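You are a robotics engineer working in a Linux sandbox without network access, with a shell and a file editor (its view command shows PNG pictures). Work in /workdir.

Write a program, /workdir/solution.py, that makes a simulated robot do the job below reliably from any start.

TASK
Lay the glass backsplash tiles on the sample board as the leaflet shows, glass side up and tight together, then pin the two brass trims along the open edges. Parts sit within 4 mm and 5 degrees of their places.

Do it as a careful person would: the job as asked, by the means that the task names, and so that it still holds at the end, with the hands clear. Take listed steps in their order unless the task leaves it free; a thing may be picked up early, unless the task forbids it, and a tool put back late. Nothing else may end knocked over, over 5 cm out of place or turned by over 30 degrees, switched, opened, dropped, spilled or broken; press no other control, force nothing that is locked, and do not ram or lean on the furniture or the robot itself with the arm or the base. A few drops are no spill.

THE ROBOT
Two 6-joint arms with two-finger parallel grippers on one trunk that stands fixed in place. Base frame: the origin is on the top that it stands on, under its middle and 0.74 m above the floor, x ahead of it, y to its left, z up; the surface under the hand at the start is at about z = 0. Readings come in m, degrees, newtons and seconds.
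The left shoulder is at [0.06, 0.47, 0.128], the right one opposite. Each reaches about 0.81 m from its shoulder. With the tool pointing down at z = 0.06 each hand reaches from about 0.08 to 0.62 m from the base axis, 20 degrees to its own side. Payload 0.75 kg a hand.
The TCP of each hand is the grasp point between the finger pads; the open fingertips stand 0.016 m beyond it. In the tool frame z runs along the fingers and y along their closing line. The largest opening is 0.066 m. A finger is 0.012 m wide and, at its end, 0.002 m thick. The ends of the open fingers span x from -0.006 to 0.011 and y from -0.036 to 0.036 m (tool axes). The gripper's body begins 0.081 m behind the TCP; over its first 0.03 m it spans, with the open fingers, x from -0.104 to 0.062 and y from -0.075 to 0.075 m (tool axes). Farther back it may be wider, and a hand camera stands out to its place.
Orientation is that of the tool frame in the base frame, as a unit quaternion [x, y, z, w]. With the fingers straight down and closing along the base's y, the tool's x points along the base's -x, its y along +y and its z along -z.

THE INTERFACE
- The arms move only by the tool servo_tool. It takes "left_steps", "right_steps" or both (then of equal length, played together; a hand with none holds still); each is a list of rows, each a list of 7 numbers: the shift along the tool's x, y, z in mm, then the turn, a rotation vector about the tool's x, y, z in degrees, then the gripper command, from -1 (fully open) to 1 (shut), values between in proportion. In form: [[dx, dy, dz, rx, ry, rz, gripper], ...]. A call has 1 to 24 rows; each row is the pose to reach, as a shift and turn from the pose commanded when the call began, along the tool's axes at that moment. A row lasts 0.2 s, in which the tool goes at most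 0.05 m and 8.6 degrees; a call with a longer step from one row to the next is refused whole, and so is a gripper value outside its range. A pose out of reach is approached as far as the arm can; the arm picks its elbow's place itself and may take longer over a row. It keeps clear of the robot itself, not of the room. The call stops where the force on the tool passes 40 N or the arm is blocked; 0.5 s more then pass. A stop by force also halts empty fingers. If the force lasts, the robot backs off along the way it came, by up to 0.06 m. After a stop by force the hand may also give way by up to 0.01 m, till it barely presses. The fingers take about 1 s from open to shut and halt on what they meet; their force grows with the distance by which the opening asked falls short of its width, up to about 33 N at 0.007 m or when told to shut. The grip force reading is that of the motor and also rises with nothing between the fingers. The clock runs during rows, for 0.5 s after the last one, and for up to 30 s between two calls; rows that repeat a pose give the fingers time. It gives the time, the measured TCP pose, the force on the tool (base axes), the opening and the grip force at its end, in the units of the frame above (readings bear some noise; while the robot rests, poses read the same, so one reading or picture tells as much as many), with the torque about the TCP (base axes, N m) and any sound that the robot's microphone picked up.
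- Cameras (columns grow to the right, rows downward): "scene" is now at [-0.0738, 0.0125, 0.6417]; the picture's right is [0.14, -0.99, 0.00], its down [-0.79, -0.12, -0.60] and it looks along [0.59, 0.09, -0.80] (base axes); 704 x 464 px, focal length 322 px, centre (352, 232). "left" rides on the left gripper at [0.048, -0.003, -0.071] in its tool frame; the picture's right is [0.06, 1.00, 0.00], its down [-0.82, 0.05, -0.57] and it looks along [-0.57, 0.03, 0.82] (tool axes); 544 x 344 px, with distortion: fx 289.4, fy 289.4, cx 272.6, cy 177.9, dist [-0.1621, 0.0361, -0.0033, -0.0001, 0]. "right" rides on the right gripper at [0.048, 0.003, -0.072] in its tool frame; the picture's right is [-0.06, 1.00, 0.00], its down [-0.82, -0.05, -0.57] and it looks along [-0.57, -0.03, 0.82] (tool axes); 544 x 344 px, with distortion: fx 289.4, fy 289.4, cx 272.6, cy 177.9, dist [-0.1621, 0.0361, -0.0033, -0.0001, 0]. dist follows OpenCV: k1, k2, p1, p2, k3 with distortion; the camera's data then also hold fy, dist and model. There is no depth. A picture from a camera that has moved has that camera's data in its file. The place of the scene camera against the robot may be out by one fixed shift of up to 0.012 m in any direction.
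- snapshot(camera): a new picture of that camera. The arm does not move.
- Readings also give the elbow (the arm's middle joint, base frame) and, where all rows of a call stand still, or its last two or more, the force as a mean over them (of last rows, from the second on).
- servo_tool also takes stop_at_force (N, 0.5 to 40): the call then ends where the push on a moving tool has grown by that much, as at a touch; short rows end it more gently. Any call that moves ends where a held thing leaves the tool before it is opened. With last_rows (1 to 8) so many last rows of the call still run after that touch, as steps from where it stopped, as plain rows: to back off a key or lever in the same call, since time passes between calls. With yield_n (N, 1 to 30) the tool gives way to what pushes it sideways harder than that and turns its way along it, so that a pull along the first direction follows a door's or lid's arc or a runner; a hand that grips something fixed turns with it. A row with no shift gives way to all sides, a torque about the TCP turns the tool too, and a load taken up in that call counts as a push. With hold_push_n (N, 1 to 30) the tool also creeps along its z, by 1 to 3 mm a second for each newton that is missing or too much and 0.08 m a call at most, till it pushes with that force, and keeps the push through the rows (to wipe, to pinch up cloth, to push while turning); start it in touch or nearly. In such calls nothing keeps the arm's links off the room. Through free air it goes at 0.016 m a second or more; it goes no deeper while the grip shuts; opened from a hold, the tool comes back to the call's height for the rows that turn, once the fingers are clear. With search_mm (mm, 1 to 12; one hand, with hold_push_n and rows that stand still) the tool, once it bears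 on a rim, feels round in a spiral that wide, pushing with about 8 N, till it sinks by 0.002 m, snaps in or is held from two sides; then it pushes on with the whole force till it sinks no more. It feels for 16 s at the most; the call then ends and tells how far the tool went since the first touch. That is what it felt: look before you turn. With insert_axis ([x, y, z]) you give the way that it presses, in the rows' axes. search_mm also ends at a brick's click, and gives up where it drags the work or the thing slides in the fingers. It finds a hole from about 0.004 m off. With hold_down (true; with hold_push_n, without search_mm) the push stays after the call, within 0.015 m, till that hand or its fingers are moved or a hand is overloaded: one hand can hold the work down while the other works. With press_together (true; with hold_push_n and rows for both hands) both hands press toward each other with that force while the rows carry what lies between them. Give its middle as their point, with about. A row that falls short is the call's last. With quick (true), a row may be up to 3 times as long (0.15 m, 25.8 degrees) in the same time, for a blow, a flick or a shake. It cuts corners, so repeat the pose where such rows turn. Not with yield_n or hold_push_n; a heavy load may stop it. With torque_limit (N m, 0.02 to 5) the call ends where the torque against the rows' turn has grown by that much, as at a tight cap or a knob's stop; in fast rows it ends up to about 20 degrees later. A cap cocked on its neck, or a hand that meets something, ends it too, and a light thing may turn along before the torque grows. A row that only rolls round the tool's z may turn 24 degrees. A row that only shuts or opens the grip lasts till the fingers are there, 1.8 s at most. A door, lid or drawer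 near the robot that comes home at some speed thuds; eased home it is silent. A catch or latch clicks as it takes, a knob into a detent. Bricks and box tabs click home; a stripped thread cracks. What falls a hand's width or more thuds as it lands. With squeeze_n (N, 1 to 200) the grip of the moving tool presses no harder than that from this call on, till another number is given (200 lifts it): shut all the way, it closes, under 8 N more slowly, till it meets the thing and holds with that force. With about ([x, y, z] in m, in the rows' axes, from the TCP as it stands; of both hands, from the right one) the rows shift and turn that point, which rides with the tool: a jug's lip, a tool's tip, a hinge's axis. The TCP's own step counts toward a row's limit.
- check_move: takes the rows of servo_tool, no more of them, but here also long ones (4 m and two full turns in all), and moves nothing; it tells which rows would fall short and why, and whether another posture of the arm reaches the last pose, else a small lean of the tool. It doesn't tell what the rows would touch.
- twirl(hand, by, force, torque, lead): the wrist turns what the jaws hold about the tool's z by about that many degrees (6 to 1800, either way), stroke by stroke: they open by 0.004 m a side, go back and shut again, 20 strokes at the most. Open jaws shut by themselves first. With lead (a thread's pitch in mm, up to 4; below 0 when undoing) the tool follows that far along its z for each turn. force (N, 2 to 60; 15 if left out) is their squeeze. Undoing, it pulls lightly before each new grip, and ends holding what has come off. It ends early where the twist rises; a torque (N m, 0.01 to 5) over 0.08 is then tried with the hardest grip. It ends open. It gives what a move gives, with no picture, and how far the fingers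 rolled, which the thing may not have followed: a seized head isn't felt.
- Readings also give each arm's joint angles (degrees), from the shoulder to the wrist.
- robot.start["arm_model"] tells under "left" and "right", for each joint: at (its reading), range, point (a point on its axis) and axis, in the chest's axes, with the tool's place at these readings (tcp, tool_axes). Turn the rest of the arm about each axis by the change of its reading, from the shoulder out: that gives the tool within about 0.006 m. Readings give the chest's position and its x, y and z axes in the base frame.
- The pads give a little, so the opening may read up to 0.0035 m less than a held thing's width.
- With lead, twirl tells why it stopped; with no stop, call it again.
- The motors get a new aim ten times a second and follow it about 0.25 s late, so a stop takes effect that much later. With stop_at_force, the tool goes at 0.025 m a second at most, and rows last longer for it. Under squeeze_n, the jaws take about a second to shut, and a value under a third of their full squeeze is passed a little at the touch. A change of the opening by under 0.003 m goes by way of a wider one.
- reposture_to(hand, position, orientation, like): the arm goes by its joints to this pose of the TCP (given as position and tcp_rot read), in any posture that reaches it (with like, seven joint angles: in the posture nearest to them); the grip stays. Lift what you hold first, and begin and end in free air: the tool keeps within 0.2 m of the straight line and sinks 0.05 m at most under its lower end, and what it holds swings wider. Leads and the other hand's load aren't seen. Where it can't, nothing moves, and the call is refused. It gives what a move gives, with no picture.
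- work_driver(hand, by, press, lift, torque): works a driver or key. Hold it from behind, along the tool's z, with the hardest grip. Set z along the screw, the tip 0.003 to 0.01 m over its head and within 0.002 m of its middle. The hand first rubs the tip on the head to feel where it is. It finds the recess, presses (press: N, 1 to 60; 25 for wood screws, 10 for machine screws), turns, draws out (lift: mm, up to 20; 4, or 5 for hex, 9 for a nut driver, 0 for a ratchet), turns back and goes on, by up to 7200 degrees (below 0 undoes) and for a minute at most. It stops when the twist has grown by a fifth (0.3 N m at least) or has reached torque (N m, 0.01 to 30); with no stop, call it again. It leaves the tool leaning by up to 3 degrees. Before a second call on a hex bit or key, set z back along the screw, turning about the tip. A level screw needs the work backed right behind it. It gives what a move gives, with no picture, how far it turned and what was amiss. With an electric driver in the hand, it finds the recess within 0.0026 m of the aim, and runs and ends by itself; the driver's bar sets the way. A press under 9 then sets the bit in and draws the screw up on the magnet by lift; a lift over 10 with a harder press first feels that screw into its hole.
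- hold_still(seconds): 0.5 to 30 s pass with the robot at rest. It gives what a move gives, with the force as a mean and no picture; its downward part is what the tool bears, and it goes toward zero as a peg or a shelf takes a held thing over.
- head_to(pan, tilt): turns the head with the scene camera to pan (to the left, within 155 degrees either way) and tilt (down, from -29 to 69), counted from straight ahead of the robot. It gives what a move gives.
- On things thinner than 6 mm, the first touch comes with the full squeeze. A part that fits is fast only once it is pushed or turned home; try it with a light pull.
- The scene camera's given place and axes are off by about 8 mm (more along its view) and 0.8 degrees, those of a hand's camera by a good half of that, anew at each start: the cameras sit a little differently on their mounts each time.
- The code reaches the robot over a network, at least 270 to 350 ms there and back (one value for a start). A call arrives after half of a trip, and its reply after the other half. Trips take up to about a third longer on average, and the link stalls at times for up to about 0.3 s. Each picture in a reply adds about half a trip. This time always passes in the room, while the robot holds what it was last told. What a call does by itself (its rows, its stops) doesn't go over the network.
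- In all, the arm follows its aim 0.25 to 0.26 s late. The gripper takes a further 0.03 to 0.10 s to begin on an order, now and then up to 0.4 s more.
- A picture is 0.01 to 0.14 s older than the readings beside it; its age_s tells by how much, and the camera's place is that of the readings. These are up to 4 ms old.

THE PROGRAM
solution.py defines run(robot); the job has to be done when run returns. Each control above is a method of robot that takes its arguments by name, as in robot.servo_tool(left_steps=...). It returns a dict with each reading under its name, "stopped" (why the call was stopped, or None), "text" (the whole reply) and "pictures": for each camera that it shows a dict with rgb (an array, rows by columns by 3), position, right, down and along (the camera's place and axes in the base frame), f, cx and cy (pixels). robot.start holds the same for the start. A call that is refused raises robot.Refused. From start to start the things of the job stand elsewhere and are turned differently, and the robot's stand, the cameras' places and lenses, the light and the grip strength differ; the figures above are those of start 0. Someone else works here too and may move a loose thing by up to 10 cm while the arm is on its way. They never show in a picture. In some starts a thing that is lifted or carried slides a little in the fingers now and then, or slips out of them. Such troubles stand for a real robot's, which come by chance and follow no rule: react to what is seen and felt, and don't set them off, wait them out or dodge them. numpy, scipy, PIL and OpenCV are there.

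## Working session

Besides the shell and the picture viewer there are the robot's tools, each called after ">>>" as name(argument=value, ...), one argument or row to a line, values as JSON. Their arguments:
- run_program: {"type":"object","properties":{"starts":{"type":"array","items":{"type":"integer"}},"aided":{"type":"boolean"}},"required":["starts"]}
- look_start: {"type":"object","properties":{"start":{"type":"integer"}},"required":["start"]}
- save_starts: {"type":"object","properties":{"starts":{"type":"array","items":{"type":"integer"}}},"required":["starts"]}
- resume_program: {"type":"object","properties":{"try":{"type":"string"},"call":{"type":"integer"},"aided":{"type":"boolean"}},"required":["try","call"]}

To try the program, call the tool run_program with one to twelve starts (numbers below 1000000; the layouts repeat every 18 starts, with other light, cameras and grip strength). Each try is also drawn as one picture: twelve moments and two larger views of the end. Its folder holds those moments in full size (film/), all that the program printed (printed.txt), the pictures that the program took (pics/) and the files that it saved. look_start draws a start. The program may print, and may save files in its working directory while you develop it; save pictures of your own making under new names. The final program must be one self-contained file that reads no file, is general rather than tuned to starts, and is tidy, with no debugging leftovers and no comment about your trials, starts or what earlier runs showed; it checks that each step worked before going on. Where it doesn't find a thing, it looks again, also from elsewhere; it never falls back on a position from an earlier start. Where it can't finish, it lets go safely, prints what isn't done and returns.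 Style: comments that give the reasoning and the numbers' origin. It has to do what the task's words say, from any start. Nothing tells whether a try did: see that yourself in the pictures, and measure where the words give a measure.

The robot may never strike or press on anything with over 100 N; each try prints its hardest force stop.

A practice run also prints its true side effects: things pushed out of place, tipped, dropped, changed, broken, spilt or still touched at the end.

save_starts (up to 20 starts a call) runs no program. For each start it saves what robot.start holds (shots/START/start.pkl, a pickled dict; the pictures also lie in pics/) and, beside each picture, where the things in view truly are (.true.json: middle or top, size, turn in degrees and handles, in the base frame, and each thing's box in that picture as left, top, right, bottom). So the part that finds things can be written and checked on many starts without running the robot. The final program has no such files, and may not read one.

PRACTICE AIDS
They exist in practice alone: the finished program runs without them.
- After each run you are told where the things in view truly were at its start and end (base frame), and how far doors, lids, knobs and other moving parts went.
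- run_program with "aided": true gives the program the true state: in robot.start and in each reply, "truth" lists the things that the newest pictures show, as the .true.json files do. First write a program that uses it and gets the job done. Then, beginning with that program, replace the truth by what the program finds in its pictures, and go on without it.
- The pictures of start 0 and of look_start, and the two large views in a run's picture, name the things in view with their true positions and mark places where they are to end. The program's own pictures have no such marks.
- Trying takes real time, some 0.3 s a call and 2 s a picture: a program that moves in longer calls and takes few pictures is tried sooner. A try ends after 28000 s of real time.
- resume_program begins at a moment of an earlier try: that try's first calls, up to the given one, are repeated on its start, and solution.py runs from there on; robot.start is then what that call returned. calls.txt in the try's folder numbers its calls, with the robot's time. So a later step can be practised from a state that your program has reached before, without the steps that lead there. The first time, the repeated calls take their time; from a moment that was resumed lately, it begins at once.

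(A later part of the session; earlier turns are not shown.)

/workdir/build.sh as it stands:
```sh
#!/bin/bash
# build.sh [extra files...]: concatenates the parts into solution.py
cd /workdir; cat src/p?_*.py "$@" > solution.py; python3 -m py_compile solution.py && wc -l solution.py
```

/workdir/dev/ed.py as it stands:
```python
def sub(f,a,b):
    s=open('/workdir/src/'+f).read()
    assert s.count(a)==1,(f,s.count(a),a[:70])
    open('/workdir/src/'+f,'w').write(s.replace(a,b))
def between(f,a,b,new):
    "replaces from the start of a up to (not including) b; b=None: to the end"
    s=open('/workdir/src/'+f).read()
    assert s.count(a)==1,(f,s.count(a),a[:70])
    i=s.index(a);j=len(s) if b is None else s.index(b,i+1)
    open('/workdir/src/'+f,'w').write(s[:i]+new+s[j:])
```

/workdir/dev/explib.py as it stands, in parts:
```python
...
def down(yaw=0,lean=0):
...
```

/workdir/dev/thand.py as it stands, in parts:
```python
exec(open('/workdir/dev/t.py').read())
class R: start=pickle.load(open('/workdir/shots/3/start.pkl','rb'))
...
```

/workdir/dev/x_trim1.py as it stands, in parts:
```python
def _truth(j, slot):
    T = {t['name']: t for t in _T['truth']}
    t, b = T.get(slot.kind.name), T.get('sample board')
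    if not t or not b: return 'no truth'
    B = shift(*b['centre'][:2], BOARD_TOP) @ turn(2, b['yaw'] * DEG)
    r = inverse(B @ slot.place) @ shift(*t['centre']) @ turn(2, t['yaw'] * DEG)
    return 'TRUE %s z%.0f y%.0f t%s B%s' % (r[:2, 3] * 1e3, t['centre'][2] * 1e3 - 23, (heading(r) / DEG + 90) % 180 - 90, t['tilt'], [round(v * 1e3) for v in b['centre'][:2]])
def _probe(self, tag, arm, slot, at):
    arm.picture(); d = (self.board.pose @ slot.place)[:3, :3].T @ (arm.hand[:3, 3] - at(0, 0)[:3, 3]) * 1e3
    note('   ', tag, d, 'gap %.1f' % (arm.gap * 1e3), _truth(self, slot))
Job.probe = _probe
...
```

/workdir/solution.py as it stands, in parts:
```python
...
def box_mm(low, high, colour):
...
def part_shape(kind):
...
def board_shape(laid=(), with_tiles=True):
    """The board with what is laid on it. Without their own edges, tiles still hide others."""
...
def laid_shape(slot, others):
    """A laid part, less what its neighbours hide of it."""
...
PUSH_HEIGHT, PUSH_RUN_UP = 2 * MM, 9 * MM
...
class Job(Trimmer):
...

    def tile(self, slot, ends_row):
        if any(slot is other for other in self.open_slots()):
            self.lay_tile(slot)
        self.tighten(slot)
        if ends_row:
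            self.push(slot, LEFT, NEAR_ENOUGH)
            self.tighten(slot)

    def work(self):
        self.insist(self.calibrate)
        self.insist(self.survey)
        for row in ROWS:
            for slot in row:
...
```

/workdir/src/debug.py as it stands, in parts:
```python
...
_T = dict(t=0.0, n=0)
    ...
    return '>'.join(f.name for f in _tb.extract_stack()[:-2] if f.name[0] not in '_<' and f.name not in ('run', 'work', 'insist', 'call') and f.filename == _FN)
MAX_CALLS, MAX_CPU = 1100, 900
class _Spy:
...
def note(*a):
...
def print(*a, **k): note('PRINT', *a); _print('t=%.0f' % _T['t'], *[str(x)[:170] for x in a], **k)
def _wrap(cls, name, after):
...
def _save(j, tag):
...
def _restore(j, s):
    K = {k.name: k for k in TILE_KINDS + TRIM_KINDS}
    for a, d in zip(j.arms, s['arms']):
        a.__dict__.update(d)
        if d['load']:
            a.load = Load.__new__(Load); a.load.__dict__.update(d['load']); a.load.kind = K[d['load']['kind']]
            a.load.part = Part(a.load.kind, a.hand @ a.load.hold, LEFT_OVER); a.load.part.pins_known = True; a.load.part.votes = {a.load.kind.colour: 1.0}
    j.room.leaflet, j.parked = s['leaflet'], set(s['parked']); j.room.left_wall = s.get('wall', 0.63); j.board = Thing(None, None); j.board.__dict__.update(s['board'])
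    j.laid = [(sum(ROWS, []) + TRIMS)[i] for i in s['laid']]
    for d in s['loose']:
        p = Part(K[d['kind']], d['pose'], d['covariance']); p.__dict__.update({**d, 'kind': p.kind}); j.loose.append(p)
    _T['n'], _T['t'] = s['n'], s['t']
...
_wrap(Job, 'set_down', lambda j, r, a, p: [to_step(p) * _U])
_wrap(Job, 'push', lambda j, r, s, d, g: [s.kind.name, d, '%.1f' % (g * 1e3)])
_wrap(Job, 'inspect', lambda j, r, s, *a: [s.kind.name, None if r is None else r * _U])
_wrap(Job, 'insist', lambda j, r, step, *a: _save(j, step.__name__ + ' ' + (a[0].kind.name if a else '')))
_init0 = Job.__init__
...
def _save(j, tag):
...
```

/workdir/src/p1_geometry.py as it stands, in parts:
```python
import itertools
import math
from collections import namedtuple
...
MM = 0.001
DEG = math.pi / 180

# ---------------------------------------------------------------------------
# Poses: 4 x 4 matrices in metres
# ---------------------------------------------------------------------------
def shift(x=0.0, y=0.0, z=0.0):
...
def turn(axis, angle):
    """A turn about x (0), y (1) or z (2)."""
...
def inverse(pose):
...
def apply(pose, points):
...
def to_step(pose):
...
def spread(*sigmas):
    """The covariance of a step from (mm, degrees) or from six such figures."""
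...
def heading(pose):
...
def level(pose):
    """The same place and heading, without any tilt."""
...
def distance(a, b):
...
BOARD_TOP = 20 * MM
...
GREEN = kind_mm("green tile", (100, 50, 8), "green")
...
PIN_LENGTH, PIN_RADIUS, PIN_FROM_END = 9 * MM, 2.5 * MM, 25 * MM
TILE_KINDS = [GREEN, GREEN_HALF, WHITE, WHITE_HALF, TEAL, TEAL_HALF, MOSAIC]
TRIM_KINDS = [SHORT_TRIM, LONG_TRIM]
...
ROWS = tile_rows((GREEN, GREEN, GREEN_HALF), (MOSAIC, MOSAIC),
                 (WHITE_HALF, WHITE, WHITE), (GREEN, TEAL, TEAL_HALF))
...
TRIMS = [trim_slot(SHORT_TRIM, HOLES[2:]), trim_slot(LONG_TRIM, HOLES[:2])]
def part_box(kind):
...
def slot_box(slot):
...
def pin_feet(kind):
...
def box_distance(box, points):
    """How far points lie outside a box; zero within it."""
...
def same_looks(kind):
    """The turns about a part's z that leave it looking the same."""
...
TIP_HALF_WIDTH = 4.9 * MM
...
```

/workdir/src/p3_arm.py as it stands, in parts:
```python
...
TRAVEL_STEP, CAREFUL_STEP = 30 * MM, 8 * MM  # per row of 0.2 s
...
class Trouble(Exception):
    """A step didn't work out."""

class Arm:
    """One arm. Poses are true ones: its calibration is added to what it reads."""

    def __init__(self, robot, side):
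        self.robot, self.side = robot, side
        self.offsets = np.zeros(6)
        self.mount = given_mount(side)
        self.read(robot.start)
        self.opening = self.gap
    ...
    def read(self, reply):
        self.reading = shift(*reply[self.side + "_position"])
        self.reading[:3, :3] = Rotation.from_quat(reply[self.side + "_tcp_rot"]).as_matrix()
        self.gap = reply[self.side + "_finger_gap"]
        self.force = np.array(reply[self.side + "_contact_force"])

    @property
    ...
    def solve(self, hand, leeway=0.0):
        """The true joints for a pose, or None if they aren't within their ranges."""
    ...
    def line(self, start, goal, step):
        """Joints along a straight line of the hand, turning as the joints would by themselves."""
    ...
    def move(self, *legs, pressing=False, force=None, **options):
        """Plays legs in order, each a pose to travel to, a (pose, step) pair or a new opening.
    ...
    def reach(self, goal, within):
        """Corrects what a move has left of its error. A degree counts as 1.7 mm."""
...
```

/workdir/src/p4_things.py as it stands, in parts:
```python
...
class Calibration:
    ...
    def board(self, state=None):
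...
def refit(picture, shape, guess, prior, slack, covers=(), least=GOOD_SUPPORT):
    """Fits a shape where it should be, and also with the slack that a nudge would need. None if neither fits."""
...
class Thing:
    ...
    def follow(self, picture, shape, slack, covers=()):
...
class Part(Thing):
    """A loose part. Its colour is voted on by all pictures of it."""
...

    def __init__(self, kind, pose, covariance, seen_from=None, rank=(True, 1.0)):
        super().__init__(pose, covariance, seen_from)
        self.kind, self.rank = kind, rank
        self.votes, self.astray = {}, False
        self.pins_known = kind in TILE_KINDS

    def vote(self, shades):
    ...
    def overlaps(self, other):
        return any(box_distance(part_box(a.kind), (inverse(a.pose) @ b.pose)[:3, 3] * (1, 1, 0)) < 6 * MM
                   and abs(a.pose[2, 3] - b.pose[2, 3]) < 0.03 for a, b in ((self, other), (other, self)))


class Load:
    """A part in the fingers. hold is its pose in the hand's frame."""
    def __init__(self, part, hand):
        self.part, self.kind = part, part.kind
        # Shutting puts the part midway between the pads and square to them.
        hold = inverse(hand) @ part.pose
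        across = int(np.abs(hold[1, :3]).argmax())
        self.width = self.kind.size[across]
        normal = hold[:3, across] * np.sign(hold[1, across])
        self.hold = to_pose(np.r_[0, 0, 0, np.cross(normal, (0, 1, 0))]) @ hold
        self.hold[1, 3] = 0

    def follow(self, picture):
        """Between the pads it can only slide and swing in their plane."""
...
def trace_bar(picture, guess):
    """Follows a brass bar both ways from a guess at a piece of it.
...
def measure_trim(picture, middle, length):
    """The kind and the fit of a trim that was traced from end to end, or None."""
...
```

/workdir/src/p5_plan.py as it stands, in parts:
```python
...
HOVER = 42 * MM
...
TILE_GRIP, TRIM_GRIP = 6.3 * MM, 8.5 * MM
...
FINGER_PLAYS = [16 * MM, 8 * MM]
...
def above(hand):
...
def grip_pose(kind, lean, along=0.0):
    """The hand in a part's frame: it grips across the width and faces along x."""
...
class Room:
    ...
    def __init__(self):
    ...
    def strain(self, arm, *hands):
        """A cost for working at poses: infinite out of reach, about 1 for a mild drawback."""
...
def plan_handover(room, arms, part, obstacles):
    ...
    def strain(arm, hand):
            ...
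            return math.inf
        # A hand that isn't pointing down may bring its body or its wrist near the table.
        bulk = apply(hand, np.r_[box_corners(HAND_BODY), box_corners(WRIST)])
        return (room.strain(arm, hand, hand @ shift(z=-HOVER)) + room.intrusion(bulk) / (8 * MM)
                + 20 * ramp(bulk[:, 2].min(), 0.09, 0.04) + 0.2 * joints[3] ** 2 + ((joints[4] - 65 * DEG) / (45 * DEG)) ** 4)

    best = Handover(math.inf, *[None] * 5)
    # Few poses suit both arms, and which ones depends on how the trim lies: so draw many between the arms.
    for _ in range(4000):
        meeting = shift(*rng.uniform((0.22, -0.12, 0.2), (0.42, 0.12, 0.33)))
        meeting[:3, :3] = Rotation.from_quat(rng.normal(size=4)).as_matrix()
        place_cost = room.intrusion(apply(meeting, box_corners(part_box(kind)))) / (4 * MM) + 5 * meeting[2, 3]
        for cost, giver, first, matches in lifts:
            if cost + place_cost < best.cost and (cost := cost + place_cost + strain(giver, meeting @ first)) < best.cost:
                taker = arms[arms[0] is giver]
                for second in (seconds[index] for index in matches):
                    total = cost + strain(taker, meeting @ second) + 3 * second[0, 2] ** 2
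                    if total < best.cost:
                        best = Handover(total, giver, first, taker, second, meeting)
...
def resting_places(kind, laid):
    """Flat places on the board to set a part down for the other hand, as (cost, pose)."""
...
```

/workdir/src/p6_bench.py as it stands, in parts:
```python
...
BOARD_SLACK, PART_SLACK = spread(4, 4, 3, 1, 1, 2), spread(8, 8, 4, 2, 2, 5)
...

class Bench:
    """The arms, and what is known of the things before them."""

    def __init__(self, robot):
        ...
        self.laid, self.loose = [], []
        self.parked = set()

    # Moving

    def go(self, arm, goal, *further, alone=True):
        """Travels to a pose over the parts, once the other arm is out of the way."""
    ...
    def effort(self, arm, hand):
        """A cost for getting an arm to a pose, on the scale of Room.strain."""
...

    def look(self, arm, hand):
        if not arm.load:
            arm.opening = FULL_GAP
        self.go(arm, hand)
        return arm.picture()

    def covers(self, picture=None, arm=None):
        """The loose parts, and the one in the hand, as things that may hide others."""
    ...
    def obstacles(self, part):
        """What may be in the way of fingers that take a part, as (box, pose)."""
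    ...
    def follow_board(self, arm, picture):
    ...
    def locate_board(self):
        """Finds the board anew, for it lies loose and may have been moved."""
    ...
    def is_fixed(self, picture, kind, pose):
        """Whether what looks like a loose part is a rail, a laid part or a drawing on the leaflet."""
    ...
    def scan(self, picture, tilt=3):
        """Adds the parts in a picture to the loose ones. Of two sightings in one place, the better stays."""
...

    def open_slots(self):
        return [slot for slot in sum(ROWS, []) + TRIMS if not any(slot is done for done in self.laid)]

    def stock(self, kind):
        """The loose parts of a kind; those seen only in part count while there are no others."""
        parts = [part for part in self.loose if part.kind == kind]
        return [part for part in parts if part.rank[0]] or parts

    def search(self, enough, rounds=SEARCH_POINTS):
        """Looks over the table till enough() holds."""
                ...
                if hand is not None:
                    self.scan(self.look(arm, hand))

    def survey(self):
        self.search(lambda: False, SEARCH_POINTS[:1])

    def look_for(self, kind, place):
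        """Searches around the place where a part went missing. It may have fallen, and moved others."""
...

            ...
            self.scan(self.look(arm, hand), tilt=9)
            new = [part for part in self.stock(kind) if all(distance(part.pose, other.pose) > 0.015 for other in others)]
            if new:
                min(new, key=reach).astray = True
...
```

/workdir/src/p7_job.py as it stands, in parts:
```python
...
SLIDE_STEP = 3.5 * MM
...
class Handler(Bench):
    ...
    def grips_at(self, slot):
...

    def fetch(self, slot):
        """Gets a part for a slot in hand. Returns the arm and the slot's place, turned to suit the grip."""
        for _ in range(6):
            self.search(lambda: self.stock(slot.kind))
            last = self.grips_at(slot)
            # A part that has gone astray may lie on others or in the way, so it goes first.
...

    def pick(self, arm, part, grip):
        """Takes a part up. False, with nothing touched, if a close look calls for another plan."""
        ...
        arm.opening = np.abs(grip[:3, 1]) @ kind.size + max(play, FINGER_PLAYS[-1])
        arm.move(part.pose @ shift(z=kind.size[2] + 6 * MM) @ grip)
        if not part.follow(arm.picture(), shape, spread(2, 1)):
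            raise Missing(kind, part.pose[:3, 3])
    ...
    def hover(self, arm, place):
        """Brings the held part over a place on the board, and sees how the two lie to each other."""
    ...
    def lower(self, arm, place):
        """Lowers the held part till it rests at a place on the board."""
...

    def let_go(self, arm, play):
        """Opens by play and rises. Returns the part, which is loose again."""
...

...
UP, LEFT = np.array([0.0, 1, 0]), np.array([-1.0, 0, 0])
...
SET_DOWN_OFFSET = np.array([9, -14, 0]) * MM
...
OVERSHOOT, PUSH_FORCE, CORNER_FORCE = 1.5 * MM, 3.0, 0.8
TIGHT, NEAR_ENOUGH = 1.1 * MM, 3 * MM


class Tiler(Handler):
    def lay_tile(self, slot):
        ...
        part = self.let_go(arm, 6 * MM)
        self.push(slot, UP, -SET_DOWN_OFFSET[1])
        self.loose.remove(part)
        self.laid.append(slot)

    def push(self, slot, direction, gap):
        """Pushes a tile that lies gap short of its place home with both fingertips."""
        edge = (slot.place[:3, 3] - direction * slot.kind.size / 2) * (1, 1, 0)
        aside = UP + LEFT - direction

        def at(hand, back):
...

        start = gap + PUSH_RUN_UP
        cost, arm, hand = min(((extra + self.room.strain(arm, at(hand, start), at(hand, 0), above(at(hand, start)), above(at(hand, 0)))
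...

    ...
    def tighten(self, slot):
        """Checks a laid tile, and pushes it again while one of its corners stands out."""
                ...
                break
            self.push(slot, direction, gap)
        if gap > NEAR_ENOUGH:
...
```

```bash
cd /workdir && export OMP_NUM_THREADS=1 && cat > src/p8_trim.py <<'EOF'
# ---------------------------------------------------------------------------
# Pinning the trims
# ---------------------------------------------------------------------------

# In a trim's slot, x points to its stop and y to the tiles. It is stood on its pins short of both.
STAND_OFF = np.array([-12 * MM, -4.5 * MM, PIN_LENGTH])
# Fingers this far apart, with their tips this high over the board, keep a
# standing trim upright within 5 degrees, let it fall freely, and clear the tiles.
CAGE_GAP, CAGE_HEIGHT = 12.7 * MM, 11 * MM
# Sweeps across the holes: how far the hand goes to the side and how hard it ends pushing (N).
SWEEPS = [(2.5 * MM, 2.0), (-2 * MM, -1.2), (2.5 * MM, 3.0), (-1 * MM, -0.5)]
LIGHT_SQUEEZE, FULL_SQUEEZE, PRESS_FORCE = 3, 200, 6.0
CREEP_STEP = 1.2 * MM
PIN_SIGN = 28  # grey levels; a bar without pins on that side gives up to about 20
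SEATED = 3 * MM


class Trimmer(Tiler):

    def views_across(self, pose, height, leans):
        """Vantages on a trim from the side, from where both of its ends show."""
        for skew in (0, 15, 35):
            yield from self.views(pose[:3, 3], height, heading(pose) + np.array([90 - skew, 90 + skew, skew - 90, -skew - 90]) * DEG, leans)

    def examine(self, glimpse):
        """Finds out which trim was glimpsed, just where it lies, and which way its pins point."""
        self.loose.remove(glimpse)
        pose, best = level(glimpse.pose), None
        for attempt in range(4):
            views = list(itertools.islice(self.views_across(pose, 0.135 + 0.01 * attempt, (0, 15, -15)), 2))
            if not views or (best and best[0].support > 0.92):
                break
            picture = self.look(*views[attempt % len(views)])
            middle, length, ended = trace_bar(picture, pose)
            if length < 0.1:
                if attempt > 0:
                    break
                continue
            measured = ended and measure_trim(picture, middle, length)
            if measured and not self.is_fixed(picture, measured[0], measured[1].pose):
                kind, fit = measured
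                middle = fit.pose
                if best is None or fit.support > best[0].support:
                    best = fit, kind, picture
            pose = level(middle)
        if best:
            fit, kind, picture = best
            signs = pin_signs(picture, kind, fit.pose)
            roll = turn(0, (signs.argmax() + 1) * math.pi / 2 * (signs.max() > PIN_SIGN))
            part = Part(kind, fit.pose @ roll, spread(3, 1.5), picture.hand, rank=(True, 2.0))
            part.examined = True
            self.loose = [other for other in self.loose if not other.overlaps(part) and not (other.kind == kind and other.examined)] + [part]

    def find(self, kind):
        """A trim also has to stand on its pins."""
        if kind not in TRIM_KINDS:
            return super().find(kind)

        def found():
            for _ in range(3):
                glimpses = [part for part in self.loose if not part.examined]
                if glimpses and not self.stock(kind):
                    self.examine(max(glimpses, key=lambda part: (part.astray, part.kind == kind, part.rank)))
            return self.stock(kind)

        for _ in range(3):
            self.search(found)
            if not self.stock(kind) or self.stock(kind)[0].pose[2, 2] > 0.7:
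                return
            self.turn_over(self.stock(kind)[0])
        raise Trouble(f"the {kind.name} won't stand on its pins")

    def turn_over(self, part):
        """Passes a trim from hand to hand, and stands it on its pins on the board."""
        cost, giver, first, taker, second, meeting = plan_handover(self.room, self.arms, part, self.obstacles(part))
        if cost == math.inf:
            raise Trouble(f"the hands can't turn the {part.kind.name} over")
        if not self.pick(giver, part, first):
            return
        self.go(giver, meeting @ inverse(giver.load.hold))
        giver.load.follow(giver.picture())
        # Each hand is unsure of its place by some millimetres, so the second one goes by its own pictures.
        held = Part(part.kind, giver.hand @ giver.load.hold, spread(4, 1.5))
        taker.opening = part.kind.size[1] + FINGER_PLAYS[0]
        try:
            for back in (60 * MM, 20 * MM):
                self.go(taker, held.pose @ shift(z=back) @ second, alone=False)
                if not held.follow(taker.picture(), part_shape(part.kind), PART_SLACK):
                    raise Trouble(f"the {taker.side} hand doesn't see the {part.kind.name} held out to it")
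            taker.move((held.pose @ second, CAREFUL_STEP))
            taker.reach(held.pose @ second, 2 * MM)
            hand = taker.hand
            taker.move(0.0, pressing=True)
            taker.load = Load(held, hand)
            if not taker.holding:
                taker.load = None
                raise Trouble(f"the {taker.side} hand missed the {part.kind.name}")
            giver.load = None
        finally:
            empty = taker if giver.load else giver
            empty.move(max(part.kind.size[1:]) + FINGER_PLAYS[0], (empty.hand @ shift(z=-HOVER), CAREFUL_STEP))
        self.put_aside(taker)

    def insert(self, slot):
        """Gets a trim's pins into their holes, which leave less play (0.6 mm) than the hand's error.

        Standing on its pins, the trim is slid against its stop, which sets it lengthwise.
        Then loose fingers sweep it sideways, and its own weight drops each pin in as it passes.
        """
        arm, place = self.fetch(slot)
        grip = inverse(slot.place) @ place
        standing = slot.place @ shift(*STAND_OFF) @ grip
        self.hover(arm, standing)
        self.lower(arm, standing)
        grip = grip @ inverse(arm.load.hold)
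        grip[2, 3] = CAGE_HEIGHT - slot.kind.size[2] / 2 + TIP_HALF_WIDTH * abs(grip[2, 0])
        part = self.release(arm)

        def at(x, y):
            return self.board.pose @ slot.place @ shift(x, y) @ grip

        def cage(x, y, **options):
            arm.move(CAGE_GAP, (at(x, y), SLIDE_STEP), **options)
            arm.reach(at(x, y), 1.5 * MM)

        cage(*STAND_OFF[:2])
        self.probe('caged', arm, slot, at)
        # The lightly shut fingers slip along the trim once it has met its stop.
        along = 6 * MM
        try:
            arm.move(0.0, (at(along, STAND_OFF[1]), SLIDE_STEP), pressing=True, squeeze_n=LIGHT_SQUEEZE)
        finally:
            arm.move(CAGE_GAP, pressing=True, squeeze_n=FULL_SQUEEZE)
        self.follow_board(arm, arm.picture())
        cage(along, STAND_OFF[1])
        self.probe('butted', arm, slot, at)
        for aside, force in SWEEPS:
            # Drifting on toward the stop keeps the trim against it.
            along += 2 * MM
            arm.move((at(along, aside), CREEP_STEP), force=(self.board.pose @ slot.place)[:3, 1] * force)
            self.probe('sweep', arm, slot, at)
        arm.move((at(along, 0), CREEP_STEP))
        arm.move(slot.kind.size[1] + FINGER_PLAYS[1], (above(at(along, 0)), CAREFUL_STEP))
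        self.loose.remove(part)
        self.laid.append(slot)

    def seat_error(self, slot):
        """How far the worse end of a trim lies from its place; infinite if it isn't seen there, pins down.

        In a slanting view from the side, an end that stands 9 mm high looks far out of line.
        """
        others = [other for other in self.laid if other is not slot]
        for attempt in range(2):
            for arm, hand in itertools.islice(self.views_across(self.board.pose @ slot.place, 0.12, (15, 28)), 2):
                picture = self.look(arm, hand)
                if self.board.follow(picture, board_shape(others), BOARD_SLACK, self.covers() + [(slot_box(slot), self.board.pose)]):
                    place = self.board.pose @ slot.place
                    fit = refit(picture, laid_shape(slot, others), place, spread(1, 1, 1, 2, 0.4, 0.4), spread(3, 3, 5, 2, 3, 2))
                    if fit and pin_signs(picture, slot.kind, fit.pose)[1] < PIN_SIGN:
                        return np.linalg.norm(apply(fit.pose, pin_feet(slot.kind) * (1, 0, 0)) - apply(place, pin_feet(slot.kind) * (1, 0, 0)), axis=1).max()
            if attempt == 0:
                self.locate_board()
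        return math.inf

    def press(self, slot):
        """Presses a trim home with the shut fingertips."""
        options = self.grips_at(slot)
        grip = min(options, key=lambda grip: options[grip][0] + self.effort(self.arm(grip.side), options[grip][1] @ grip_pose(slot.kind, grip.lean)))
        arm = self.arm(grip.side)
        top = inverse(self.board.pose) @ options[grip][1] @ shift(z=TRIM_GRIP) @ grip_pose(slot.kind, grip.lean, grip.along)
        if not self.follow_board(arm, self.look(arm, above(self.board.pose @ top))):
            self.locate_board()
            self.go(arm, above(self.board.pose @ top))
        hand = self.board.pose @ top
        arm.move(2 * MM, shift(z=12 * MM) @ hand)
        arm.move((hand, SLIDE_STEP), force=np.array([0, 0, -PRESS_FORCE]))
        arm.move((above(hand), CAREFUL_STEP))

    def pin(self, slot):
        if any(slot is other for other in self.open_slots()):
            self.insert(slot)
        # A trim that still stands on its pins would topple under the press, so look first.
        if self.seat_error(slot) < 1.5 * SEATED:
            self.press(slot)
            if self.seat_error(slot) < SEATED:
                return
        self.laid = [other for other in self.laid if other is not slot]
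        self.loose.append(Part(slot.kind, self.board.pose @ slot.place, spread(5, 3), astray=True))
        raise Trouble(f"the {slot.kind.name} doesn't sit in its holes")


EOF
cat > src/p9_run.py <<'EOF'
# ---------------------------------------------------------------------------
# The job
# ---------------------------------------------------------------------------

class Job(Trimmer):

    def empty_hands(self):
        """Sets down what a hand still holds. Returns what was lost from one, as (kind, place)."""
        lost = []
        for arm in sorted(self.arms, key=lambda arm: arm.holding):
            if arm.holding:
                self.put_aside(arm)
            elif arm.load:
                lost.append((arm.load.kind, arm.hand[:3, 3]))
                opening, arm.load = arm.load.width + FINGER_PLAYS[0], None
                arm.move(opening)
        return lost

    def insist(self, step, *arguments):
        """Tries a step till it works, six times at the most. After a trouble, first finds what went astray."""
        missing = []
        for attempt in range(6):
            try:
                missing += self.empty_hands()
                while missing:
                    self.look_for(*missing.pop())
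                return step(*arguments)
            except Trouble as trouble:
                print(f"Trouble: {trouble}")
                if attempt == 5:
                    raise
                if isinstance(trouble, Missing):
                    missing.append((trouble.kind, trouble.place))

    def work(self):
        self.insist(self.calibrate)
        self.insist(self.survey)
        for row in ROWS:
            for slot in row:
                self.insist(self.tile, slot, slot is row[-1])
        for slot in TRIMS:
            self.insist(self.pin, slot)

    def finish(self):
        """Leaves the hands empty and clear of the work, as far as each of these steps succeeds."""
        self.deadline = math.inf
        for step in [self.empty_hands] * 2 + [functools.partial(self.park, arm) for arm in self.arms] * 2:
            try:
                step()
            except Trouble as trouble:
                print(f"Trouble: {trouble}")


def run(robot):
    job = Job(robot)
    try:
        job.work()
    except (Trouble, OutOfTime) as trouble:
        print(f"Stopped, because {trouble}. Not in place:", ", ".join(slot.kind.name for slot in job.open_slots()) or "nothing")
    job.finish()
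EOF
cat > /tmp/e.py <<'EOF'
import sys;sys.path.insert(0,'/workdir/dev')
from ed import *
sub('p1_geometry.py','import itertools\n','import functools\nimport itertools\n')
sub('p5_plan.py','''    for _ in range(4000):
''','''    for _ in range(4000):
        if best.cost < 2.8:  # the meeting's height alone costs 1
            break
''')
sub('p3_arm.py','''class Arm:''','''class OutOfTime(Exception):
    """Trying again has gone on for too long."""


class Arm:''')
sub('p3_arm.py','''        self.force = np.array(reply[self.side + "_contact_force"])
''','''        self.time = reply["time_s"]
''')
sub('p4_things.py','''rank=(True, 1.0)):
        super().__init__(pose, covariance, seen_from)
        self.kind, self.rank = kind, rank
        self.votes, self.astray = {}, False
        self.pins_known = kind in TILE_KINDS
''','''rank=(True, 1.0), astray=False):
        super().__init__(pose, covariance, seen_from)
        self.kind, self.rank, self.astray = kind, rank, astray
        self.votes = {}
        # Of a trim, a glimpse tells neither which one it is nor which way up it lies.
        self.examined = kind in TILE_KINDS
''')
sub('p4_things.py','''        return any(box_distance(part_box(a.kind), (inverse(a.pose) @ b.pose)[:3, 3] * (1, 1, 0)) < 6 * MM
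''','''        return any(box_distance(part_box(a.kind), (inverse(level(a.pose)) @ b.pose)[:3, 3] * (1, 1, 0)) < 6 * MM
''')
sub('p4_things.py','''        self.part, self.kind = part, part.kind
''','''        self.part, self.kind, self.taken_at = part, part.kind, hand
''')
sub('p6_bench.py','''        self.parked = set()

''','''        self.parked = set()
        self.deadline = self.arms[0].time + PATIENCE

''')
sub('p6_bench.py','''

class Bench:''','''PATIENCE = 4500  # s, three times what the job takes without troubles


class Bench:''')
sub('p6_bench.py','''    def look(self, arm, hand):
''','''    def look(self, arm, hand):
        if arm.time > self.deadline:
            raise OutOfTime("it is taking too long")
''')
sub('p6_bench.py','''        """The loose parts of a kind; those seen only in part count while there are no others."""
        parts = [part for part in self.loose if part.kind == kind]
''','''        """The loose parts of a kind; those seen only in part count while there are no others."""
        parts = [part for part in self.loose if part.kind == kind and part.examined]
''')
sub('p6_bench.py','''                    self.scan(self.look(arm, hand))

    def survey''','''                    self.scan(self.look(arm, hand))
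        enough()

    def survey''')
sub('p6_bench.py','''            new = [part for part in self.stock(kind) if all(distance(part.pose, other.pose) > 0.015 for other in others)]
''','''            new = [part for part in self.loose if part.kind == kind and all(distance(part.pose, other.pose) > 0.015 for other in others)]
            new = [part for part in new if part.rank[0]] or new
''')
sub('p7_job.py','''    def fetch(self, slot):''','''    def find(self, kind):
        self.search(lambda: self.stock(kind))

    def fetch(self, slot):''')
sub('p7_job.py','''            self.search(lambda: self.stock(slot.kind))
''','''            self.find(slot.kind)
''')
sub('p7_job.py','''        arm.move(part.pose @ shift(z=kind.size[2] + 6 * MM) @ grip)
''','''        arm.move(shift(z=kind.size[2] + 6 * MM) @ part.pose @ grip)
''')
between('p7_job.py','    def let_go(self, arm, play):','''# ---------------------------------------------------------------------------
# Laying''','''    def release(self, arm):
        """Counts the held part as a loose one again, and returns it."""
        part = Part(arm.load.kind, arm.hand @ arm.load.hold, spread(1.5, 1), astray=True)
        part.votes, arm.load = arm.load.part.votes, None
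        self.loose.append(part)
        return part

    def let_go(self, arm, play):
        """Opens by play and rises. Returns the part."""
        opening, hand, part = arm.load.width + play, arm.hand, self.release(arm)
        arm.move(opening, (above(hand), CAREFUL_STEP))
        return part

    def set_down(self, arm, place):
        self.hover(arm, place)
        self.lower(arm, place)
        self.let_go(arm, 12 * MM)

    def put_aside(self, arm):
        """Sets the held part down at the handiest free place on the board."""
        load = arm.load
        places = [(extra + self.room.strain(arm, hand, above(hand)), place)
                  for extra, spot in resting_places(load.kind, self.laid) for turned in same_looks(GREEN)
                  for place in [spot @ turned] for hand in [self.board.pose @ place @ inverse(load.hold)]]
        cost, place = min(places, key=lambda option: option[0], default=(math.inf, None))
        # A trim that is held by its back or side can only go back to where it lay.
        if cost < math.inf and load.hold[2, 2] < -0.7:
            return self.set_down(arm, place)
        self.go(arm, above(load.taken_at))
        arm.move((load.taken_at, CAREFUL_STEP), pressing=True)
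        self.let_go(arm, FINGER_PLAYS[1])


''')
s=open('/workdir/src/p7_job.py').read().rstrip('\n')+'''

    def tile(self, slot, ends_row):
        if any(slot is other for other in self.open_slots()):
            self.lay_tile(slot)
        self.tighten(slot)
        if ends_row:
            self.push(slot, LEFT, NEAR_ENOUGH)
            self.tighten(slot)


'''
open('/workdir/src/p7_job.py','w').write(s)
# debug hooks
sub('debug.py',"a.load.part.pins_known = True; ","a.load.taken_at = a.hand; ")
sub('debug.py',"p.__dict__.update({**d, 'kind': p.kind}); j.loose.append(p)","p.__dict__.update({**d, 'kind': p.kind}); j.loose.append(p)")
sub('debug.py',"_wrap(Job, 'insist',","""_wrap(Job, 'examine', lambda j, r, g: [g.kind.name[:5], np.round(g.pose[:3, 3] * 1e3), '->', *['%s %s up %.0f' % (p.kind.name[:5], to_step(level(p.pose)) * _U, p.pose[2, 2]) for p in j.loose if p.kind in TRIM_KINDS and p.examined]])
_wrap(Job, 'seat_error', lambda j, r, s: [s.kind.name[:5], '%.1f' % (r * 1e3), _truth(j, s)])
_wrap(Job, 'press', lambda j, r, s: [])
_wrap(Job, 'turn_over', lambda j, r, s: _save(j, 'turned'))
_signs0 = pin_signs
def pin_signs(*a):
    r = _signs0(*a); note('pin signs', r); return r
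_plan0 = plan_handover
def plan_handover(*a):
    h = _plan0(*a)
    if h.giver: note('handover %.1f' % h.cost, h.giver.side, np.arcsin([h.first[0, 2], h.second[0, 2]]) / DEG, h.meeting[:3, 3] * 1e3, h.giver.solve(h.meeting @ h.first) / DEG, h.taker.solve(h.meeting @ h.second) / DEG)
    return h
_wrap(Job, 'insist',""")
sub('debug.py',"    T = {t['name']: t for t in _T['truth']}\n","    T = {t['name']: t for t in _T.get('truth', [])}\n")
sub('debug.py',"    arm.picture(); d = (","    PROBE and arm.picture(); d = (")
sub('debug.py',"'gap %.1f' % (arm.gap * 1e3), _truth(self, slot))","'gap %.1f' % (arm.gap * 1e3), _truth(self, slot) if PROBE else '')")
sub('debug.py',"MAX_CALLS, MAX_CPU = 1100, 900","MAX_CALLS, MAX_CPU, PROBE = 1300, 1000, False")
EOF
python3 /tmp/e.py && grep -n "\.force\b" src/*.py; cat > dev/x_probe.py <<'EOF'
PROBE = True
MAX_CALLS = 300
def _work(self):
    for slot in TRIMS: self.insist(self.pin, slot)
Job.work = _work
EOF
./build.sh src/debug.py dev/x_probe.py; python3 -m pyflakes solution.py 2>&1 | head
```

```text
2245 solution.py
python3.13: No module named pyflakes
Traceback (most recent call last):
  File "/tmp/e.py", line 141, in <module>
    sub('debug.py',"    T = {t['name']: t for t in _T['truth']}\n","    T = {t['name']: t for t in _T.get('truth', [])}\n")
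    ~~~^^^^^^^^^^^^^^^^^^^^^^^^^^^^^^^^^^^^^^^^^^^^^^^^^^^^^^^^^^^^^^^^^^^^^^^^^^^^^^^^^^^^^^^^^^^^^^^^^^^^^^^^^^^^^^^^^^^^
  File "/workdir/dev/ed.py", line 3, in sub
    assert s.count(a)==1,(f,s.count(a),a[:70])
           ^^^^^^^^^^^^^
AssertionError: ('debug.py', 0, "    T = {t['name']: t for t in _T['truth']}\n")
```

```bash
cd /workdir && export OMP_NUM_THREADS=1 && cat >> src/debug.py <<'EOF'
def _truth(j, slot):
    T = {t['name']: t for t in _T.get('truth', [])}
    t, b = T.get(slot.kind.name), T.get('sample board')
    if not t or not b: return ''
    B = shift(*b['centre'][:2], BOARD_TOP) @ turn(2, b['yaw'] * DEG)
    r = inverse(B @ slot.place) @ shift(*t['centre']) @ turn(2, t['yaw'] * DEG)
    return 'TRUE %s z%.0f y%.0f t%s B%s' % (r[:2, 3] * 1e3, t['centre'][2] * 1e3 - 23, (heading(r) / DEG + 90) % 180 - 90, t['tilt'], [round(v * 1e3) for v in b['centre'][:2]])
def _probe(self, tag, arm, slot, at):
    PROBE and arm.picture(); d = (self.board.pose @ slot.place)[:3, :3].T @ (arm.hand[:3, 3] - at(0, 0)[:3, 3]) * 1e3
    note('   ', tag, d, 'gap %.1f' % (arm.gap * 1e3), _truth(self, slot) if PROBE else '')
Job.probe = _probe
EOF
sed -i 's/^MAX_CALLS, MAX_CPU = 1100, 900/MAX_CALLS, MAX_CPU, PROBE = 1300, 1000, False/' src/debug.py; ./build.sh src/debug.py dev/x_probe.py; grep -n "\.force\b" src/*.py
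```

```text
2256 solution.py
```

>>> resume_program(
  try="014_start0",
  call=472,
  aided=true,
)

```text
start 0: the program ran to its end; ended at 1343 s after 96 calls; force stops 0; side effects: none; picture: runs/021_start0/film.png
truly, at the start (base frame, m): sample board middle [0.367, 0.111, 0.017], turned -79.0 degrees; green tile middle [0.601, 0.578, 0.026], turned -88.0 degrees; green tile middle [0.521, 0.576, 0.026], turned -88.0 degrees; green half tile middle [0.524, 0.456, 0.026], turned -88.0 degrees; blue mosaic strip middle [0.367, -0.155, 0.026], turned -88.0 degrees; blue mosaic strip middle [0.422, -0.154, 0.026], turned -88.0 degrees; white half tile middle [0.444, 0.453, 0.026], turned -88.0 degrees; white tile middle [0.487, -0.149, 0.026], turned -88.0 degrees; white tile middle [0.441, 0.573, 0.026], turned -88.0 degrees; green tile middle [0.302, -0.154, 0.026], turned -88.0 degrees; teal tile middle [0.361, 0.571, 0.026], turned -88.0 degrees; teal half tile middle [0.604, 0.458, 0.026], turned -88.0 degrees; short brass trim middle [0.339, -0.294, 0.026], turned -23.0 degrees; long brass trim middle [0.345, -0.397, 0.012], turned 174.0 degrees; trim board middle [0.388, -0.207, 0.015], turned -88.0 degrees; tile board middle [0.492, 0.53, 0.011], turned -88.0 degrees
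truly, at the end (base frame, m): sample board middle [0.367, 0.111, 0.017], turned -79.0 degrees; green tile middle [0.446, 0.111, 0.024], turned 101.0 degrees; green tile middle [0.427, 0.209, 0.024], turned 101.0 degrees; green half tile middle [0.46, 0.038, 0.024], turned -169.0 degrees; blue mosaic strip middle [0.393, 0.19, 0.024], turned -79.0 degrees; blue mosaic strip middle [0.417, 0.068, 0.024], turned -79.0 degrees; white half tile middle [0.35, 0.22, 0.024], turned -169.0 degrees; white tile middle [0.383, 0.049, 0.024], turned -79.0 degrees; white tile middle [0.364, 0.146, 0.024], turned 101.0 degrees; green tile middle [0.306, 0.186, 0.024], turned -79.0 degrees; teal tile middle [0.324, 0.088, 0.024], turned 101.0 degrees; teal half tile middle [0.338, 0.015, 0.024], turned -169.0 degrees; short brass trim middle [0.399, -0.007, 0.023], turned 11.0 degrees; long brass trim middle [0.287, 0.112, 0.023], turned 101.0 degrees; tile board middle [0.492, 0.53, 0.011], turned -88.0 degrees; trim board middle [0.388, -0.207, 0.015], turned -88.0 degrees
restored /workdir/runs/014_start0/saves.pkl tile teal half tile
calls 568 pics 28 sim s 1342.4 cpu 14
```

```bash
cd /workdir && cat runs/021_start0/notes.txt | cut -c1-190
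```

```text
474 t=1141 p0 pin signs [3.9 0.7 1.7]
474 t=1141 p0 examine short [ 330. -291.   14.] -> short [ 333.8 -295.4   30.1    0.     0.   157.2] up 1
481 t=1156 p2 pick True right short brass trim [ 333. -295.   32.] lean 16 gap 11.2
485 t=1166 p3 lower [ 3.   2.   1.9  0.1 -0.3  0.3]
488 t=1170 p4     caged [-10.2  -4.   -0.7] gap 13.1 TRUE [-9.6 -4.6] z9 y0 t2 B[367, 111]
496 t=1183 p6     butted [ 7.  -6.8 -2.7] gap 12.9 TRUE [-0.7 -6.3] z5 y-5 t3 B[367, 111]
498 t=1187 p7     sweep [11.5  2.4 -0.9] gap 13.3 TRUE [0.6 0.5] z0 y0 t6 B[367, 111]
500 t=1190 p8     sweep [11.8 -1.7  1.4] gap 13.1 TRUE [ 0.2 -1.4] z0 y0 t7 B[367, 111]
502 t=1193 p9     sweep [14.2  2.8  0.8] gap 13.2 TRUE [0.6 0.5] z0 y0 t7 B[367, 111]
504 t=1196 p10     sweep [16.3 -0.9  1.6] gap 12.6 TRUE [ 0.4 -0.4] z0 y0 t2 B[367, 111]
508 t=1207 p11 pin signs [5.7 4.6 2.5]
508 t=1207 p11 seat_error short 1.0 TRUE [ 0.4 -0.4] z0 y0 t0 B[367, 111]
513 t=1222 p12 press
515 t=1226 p13 pin signs [1.4 5.5 3.3]
515 t=1226 p13 seat_error short 1.1 TRUE [ 0.4 -0.4] z0 y0 t0 B[367, 111]
515 t=1226 p13 insist SAVE pin short brass trim
517 t=1232 p14 pin signs [1.5 0.  8.4]
517 t=1232 p14 examine long  [ 389. -403.   17.] -> long  [ 341.4 -397.3   14.7    0.     0.   174.1] up 1
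524 t=1247 p16 pick True right long brass trim [ 341. -398.   16.] lean -23 gap 11.5
529 t=1261 p17 lower [-1.3  2.2  2.   0.7  0.3  0. ]
534 t=1268 p18     caged [-11.4  -3.6  -0.8] gap 12.6 TRUE [-15.5  -4.5] z9 y0 t1 B[367, 111]
542 t=1281 p20     butted [ 6.7 -3.   0. ] gap 12.6 TRUE [ 1.  -3.6] z9 y1 t1 B[367, 111]
544 t=1284 p21     sweep [ 7.7  1.7 -1.6] gap 13.2 TRUE [0.7 0.5] z0 y0 t2 B[367, 111]
546 t=1288 p22     sweep [ 9.7 -0.9  1.6] gap 12.7 TRUE [ 0.5 -0.5] z0 y0 t3 B[367, 111]
548 t=1291 p23     sweep [10.9  1.5  1.2] gap 13.3 TRUE [0.7 0.5] z0 y0 t1 B[367, 111]
550 t=1294 p24     sweep [15.  -0.6  2.2] gap 12.4 TRUE [ 0.5 -0.5] z0 y0 t1 B[367, 111]
555 t=1306 p25 pin signs [1.4 2.7 1.2]
555 t=1306 p25 seat_error long  0.4 TRUE [0.7 0.5] z0 y0 t0 B[367, 111]
561 t=1324 p26 press
564 t=1331 p27 pin signs [2.3 2.7 1.1]
564 t=1331 p27 seat_error long  2.0 TRUE [-0.2  0.7] z0 y0 t0 B[367, 111]
564 t=1331 p27 insist SAVE pin long brass trim
```

View /workdir/runs/021_start0/film.png

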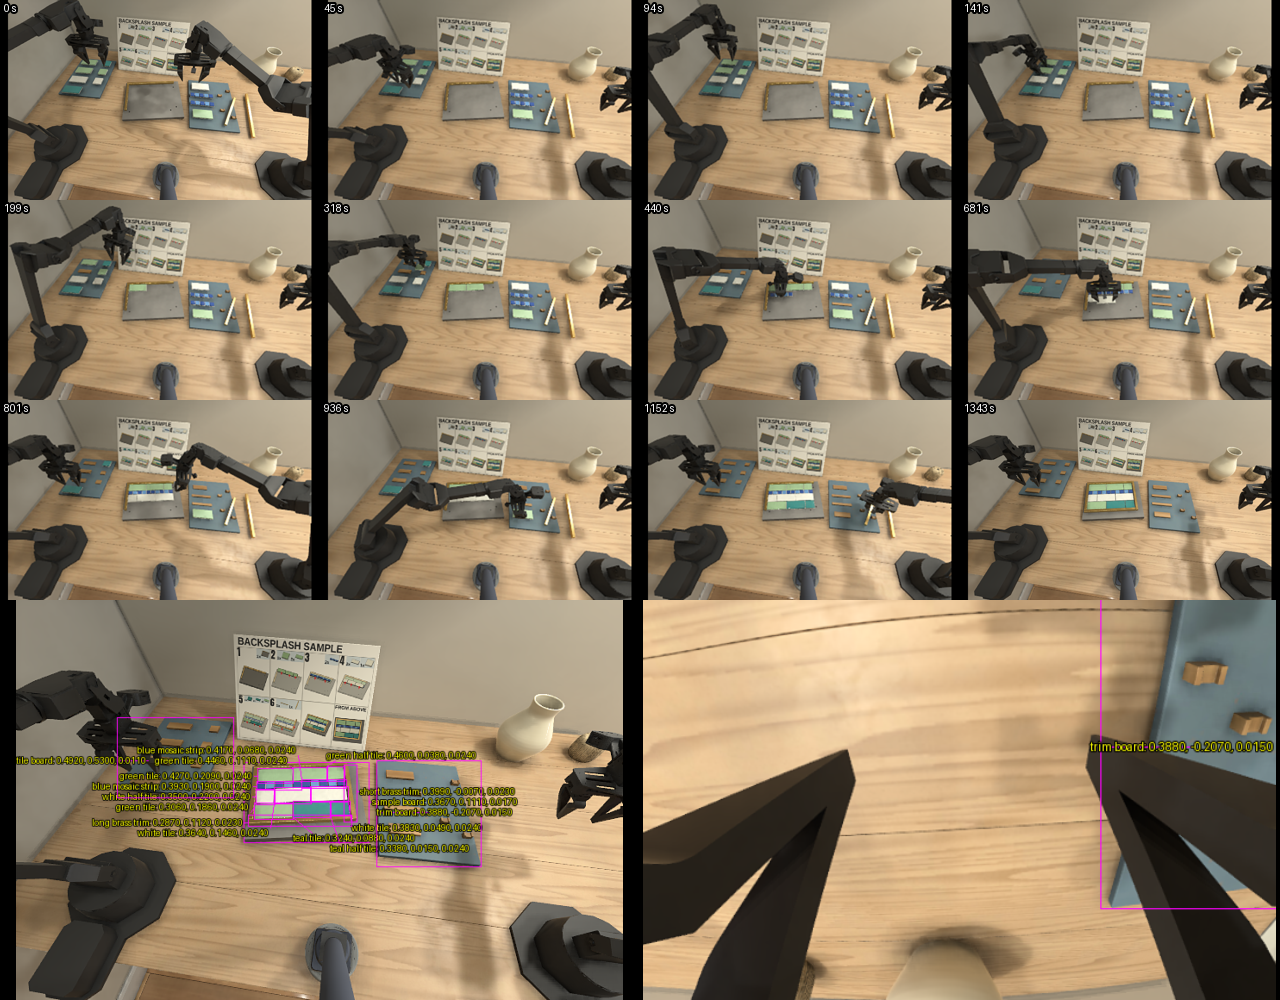

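```bash
cd /workdir && export OMP_NUM_THREADS=1 && cat > /tmp/e.py <<'EOF'
import sys;sys.path.insert(0,'/workdir/dev')
from ed import *
sub('p7_job.py','''        self.push(slot, UP, -SET_DOWN_OFFSET[1])
''','''        self.push(slot, UP, SET_DOWN_OFFSET * UP)
''')
sub('p7_job.py','''    def push(self, slot, direction, gap):
        """Pushes a tile that lies gap short of its place home with both fingertips."""
        edge = (slot.place[:3, 3] - direction * slot.kind.size / 2) * (1, 1, 0)
        aside = UP + LEFT - direction
''','''    def push(self, slot, direction, offset):
        """Pushes a tile that lies off its place by an offset home in one direction, with both fingertips."""
        aside = UP + LEFT - direction
        edge = (slot.place[:3, 3] - direction * slot.kind.size / 2 + aside * (offset @ aside)) * (1, 1, 0)
''')
sub('p7_job.py','start = gap + PUSH_RUN_UP','start = PUSH_RUN_UP - offset @ direction')
sub('p7_job.py','self.push(slot, direction, gap)','self.push(slot, direction, -gap * direction)')
between('p7_job.py','    def tile(self, slot, ends_row):',None,'''    def slide_in(self, slot):
        """Pushes home a tile that lies flat just short of its place, too near for a grip. False if there is none."""
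        for part, turned in itertools.product(self.stock(slot.kind), same_looks(slot.kind)):
            step = to_step(inverse(self.board.pose @ slot.place) @ part.pose @ turned)
            if box_distance(SLIDING_RANGE, step[:3]) == 0 and np.linalg.norm(step[3:]) < 12 * DEG:
                self.push(slot, UP, step[:3])
                self.push(slot, LEFT, step[:3] * LEFT ** 2)
                self.loose.remove(part)
                self.laid.append(slot)
                return True
        return False

    def tile(self, slot, ends_row):
        if self.is_open(slot) and not self.slide_in(slot):
            self.lay_tile(slot)
        self.tighten(slot)
        if ends_row:
            self.push(slot, LEFT, -NEAR_ENOUGH * LEFT)
            self.tighten(slot)


''')
sub('p7_job.py','''TIGHT, NEAR_ENOUGH = 1.1 * MM, 3 * MM
''','''TIGHT, NEAR_ENOUGH = 1.1 * MM, 3 * MM
SLIDING_RANGE = box_mm((-3, -24, -7), (20, 3, 5), None)
''')
sub('p8_trim.py','if any(slot is other for other in self.open_slots()):','if self.is_open(slot):')
sub('p6_bench.py','''    def open_slots(self):
        return [slot for slot in sum(ROWS, []) + TRIMS if not any(slot is done for done in self.laid)]
''','''    def is_open(self, slot):
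        return not any(slot is done for done in self.laid)

    def open_slots(self):
        return [slot for slot in sum(ROWS, []) + TRIMS if self.is_open(slot)]
''')
sub('debug.py',"'%.1f' % (g * 1e3)])","g * 1e3])\n_wrap(Job, 'slide_in', lambda j, r, s: [s.kind.name] if r else None)")
EOF
python3 /tmp/e.py && ./build.sh src/debug.py && cat > dev/lint.py <<'EOF'
# undefined global names in solution.py
import builtins,dis,types
src=open('/workdir/solution.py').read();code=compile(src,'s','exec');ns={};exec(code,ns)
def walk(c):
    for i in dis.get_instructions(c):
        if i.opname=='LOAD_GLOBAL' and i.argval not in ns and not hasattr(builtins,i.argval): print('undefined',i.argval,c.co_name)
    for k in c.co_consts:
        if isinstance(k,types.CodeType): walk(k)
walk(code)
import re
for n in sorted(set(re.findall(r'^(?:def|class) (\w+)|^    def (\w+)',src,re.M))):
    n=n[0] or n[1]
    if len(re.findall(r'\b'+n+r'\b',src))<2: print('unused',n)
for n in ns:
    if n.isupper() and len(re.findall(r'\b'+n+r'\b',src))<2: print('unused',n)
EOF
python3 dev/lint.py
```

```text
2268 solution.py
unused __getattr__
unused PIN_RADIUS
unused GREEN_HUE
```

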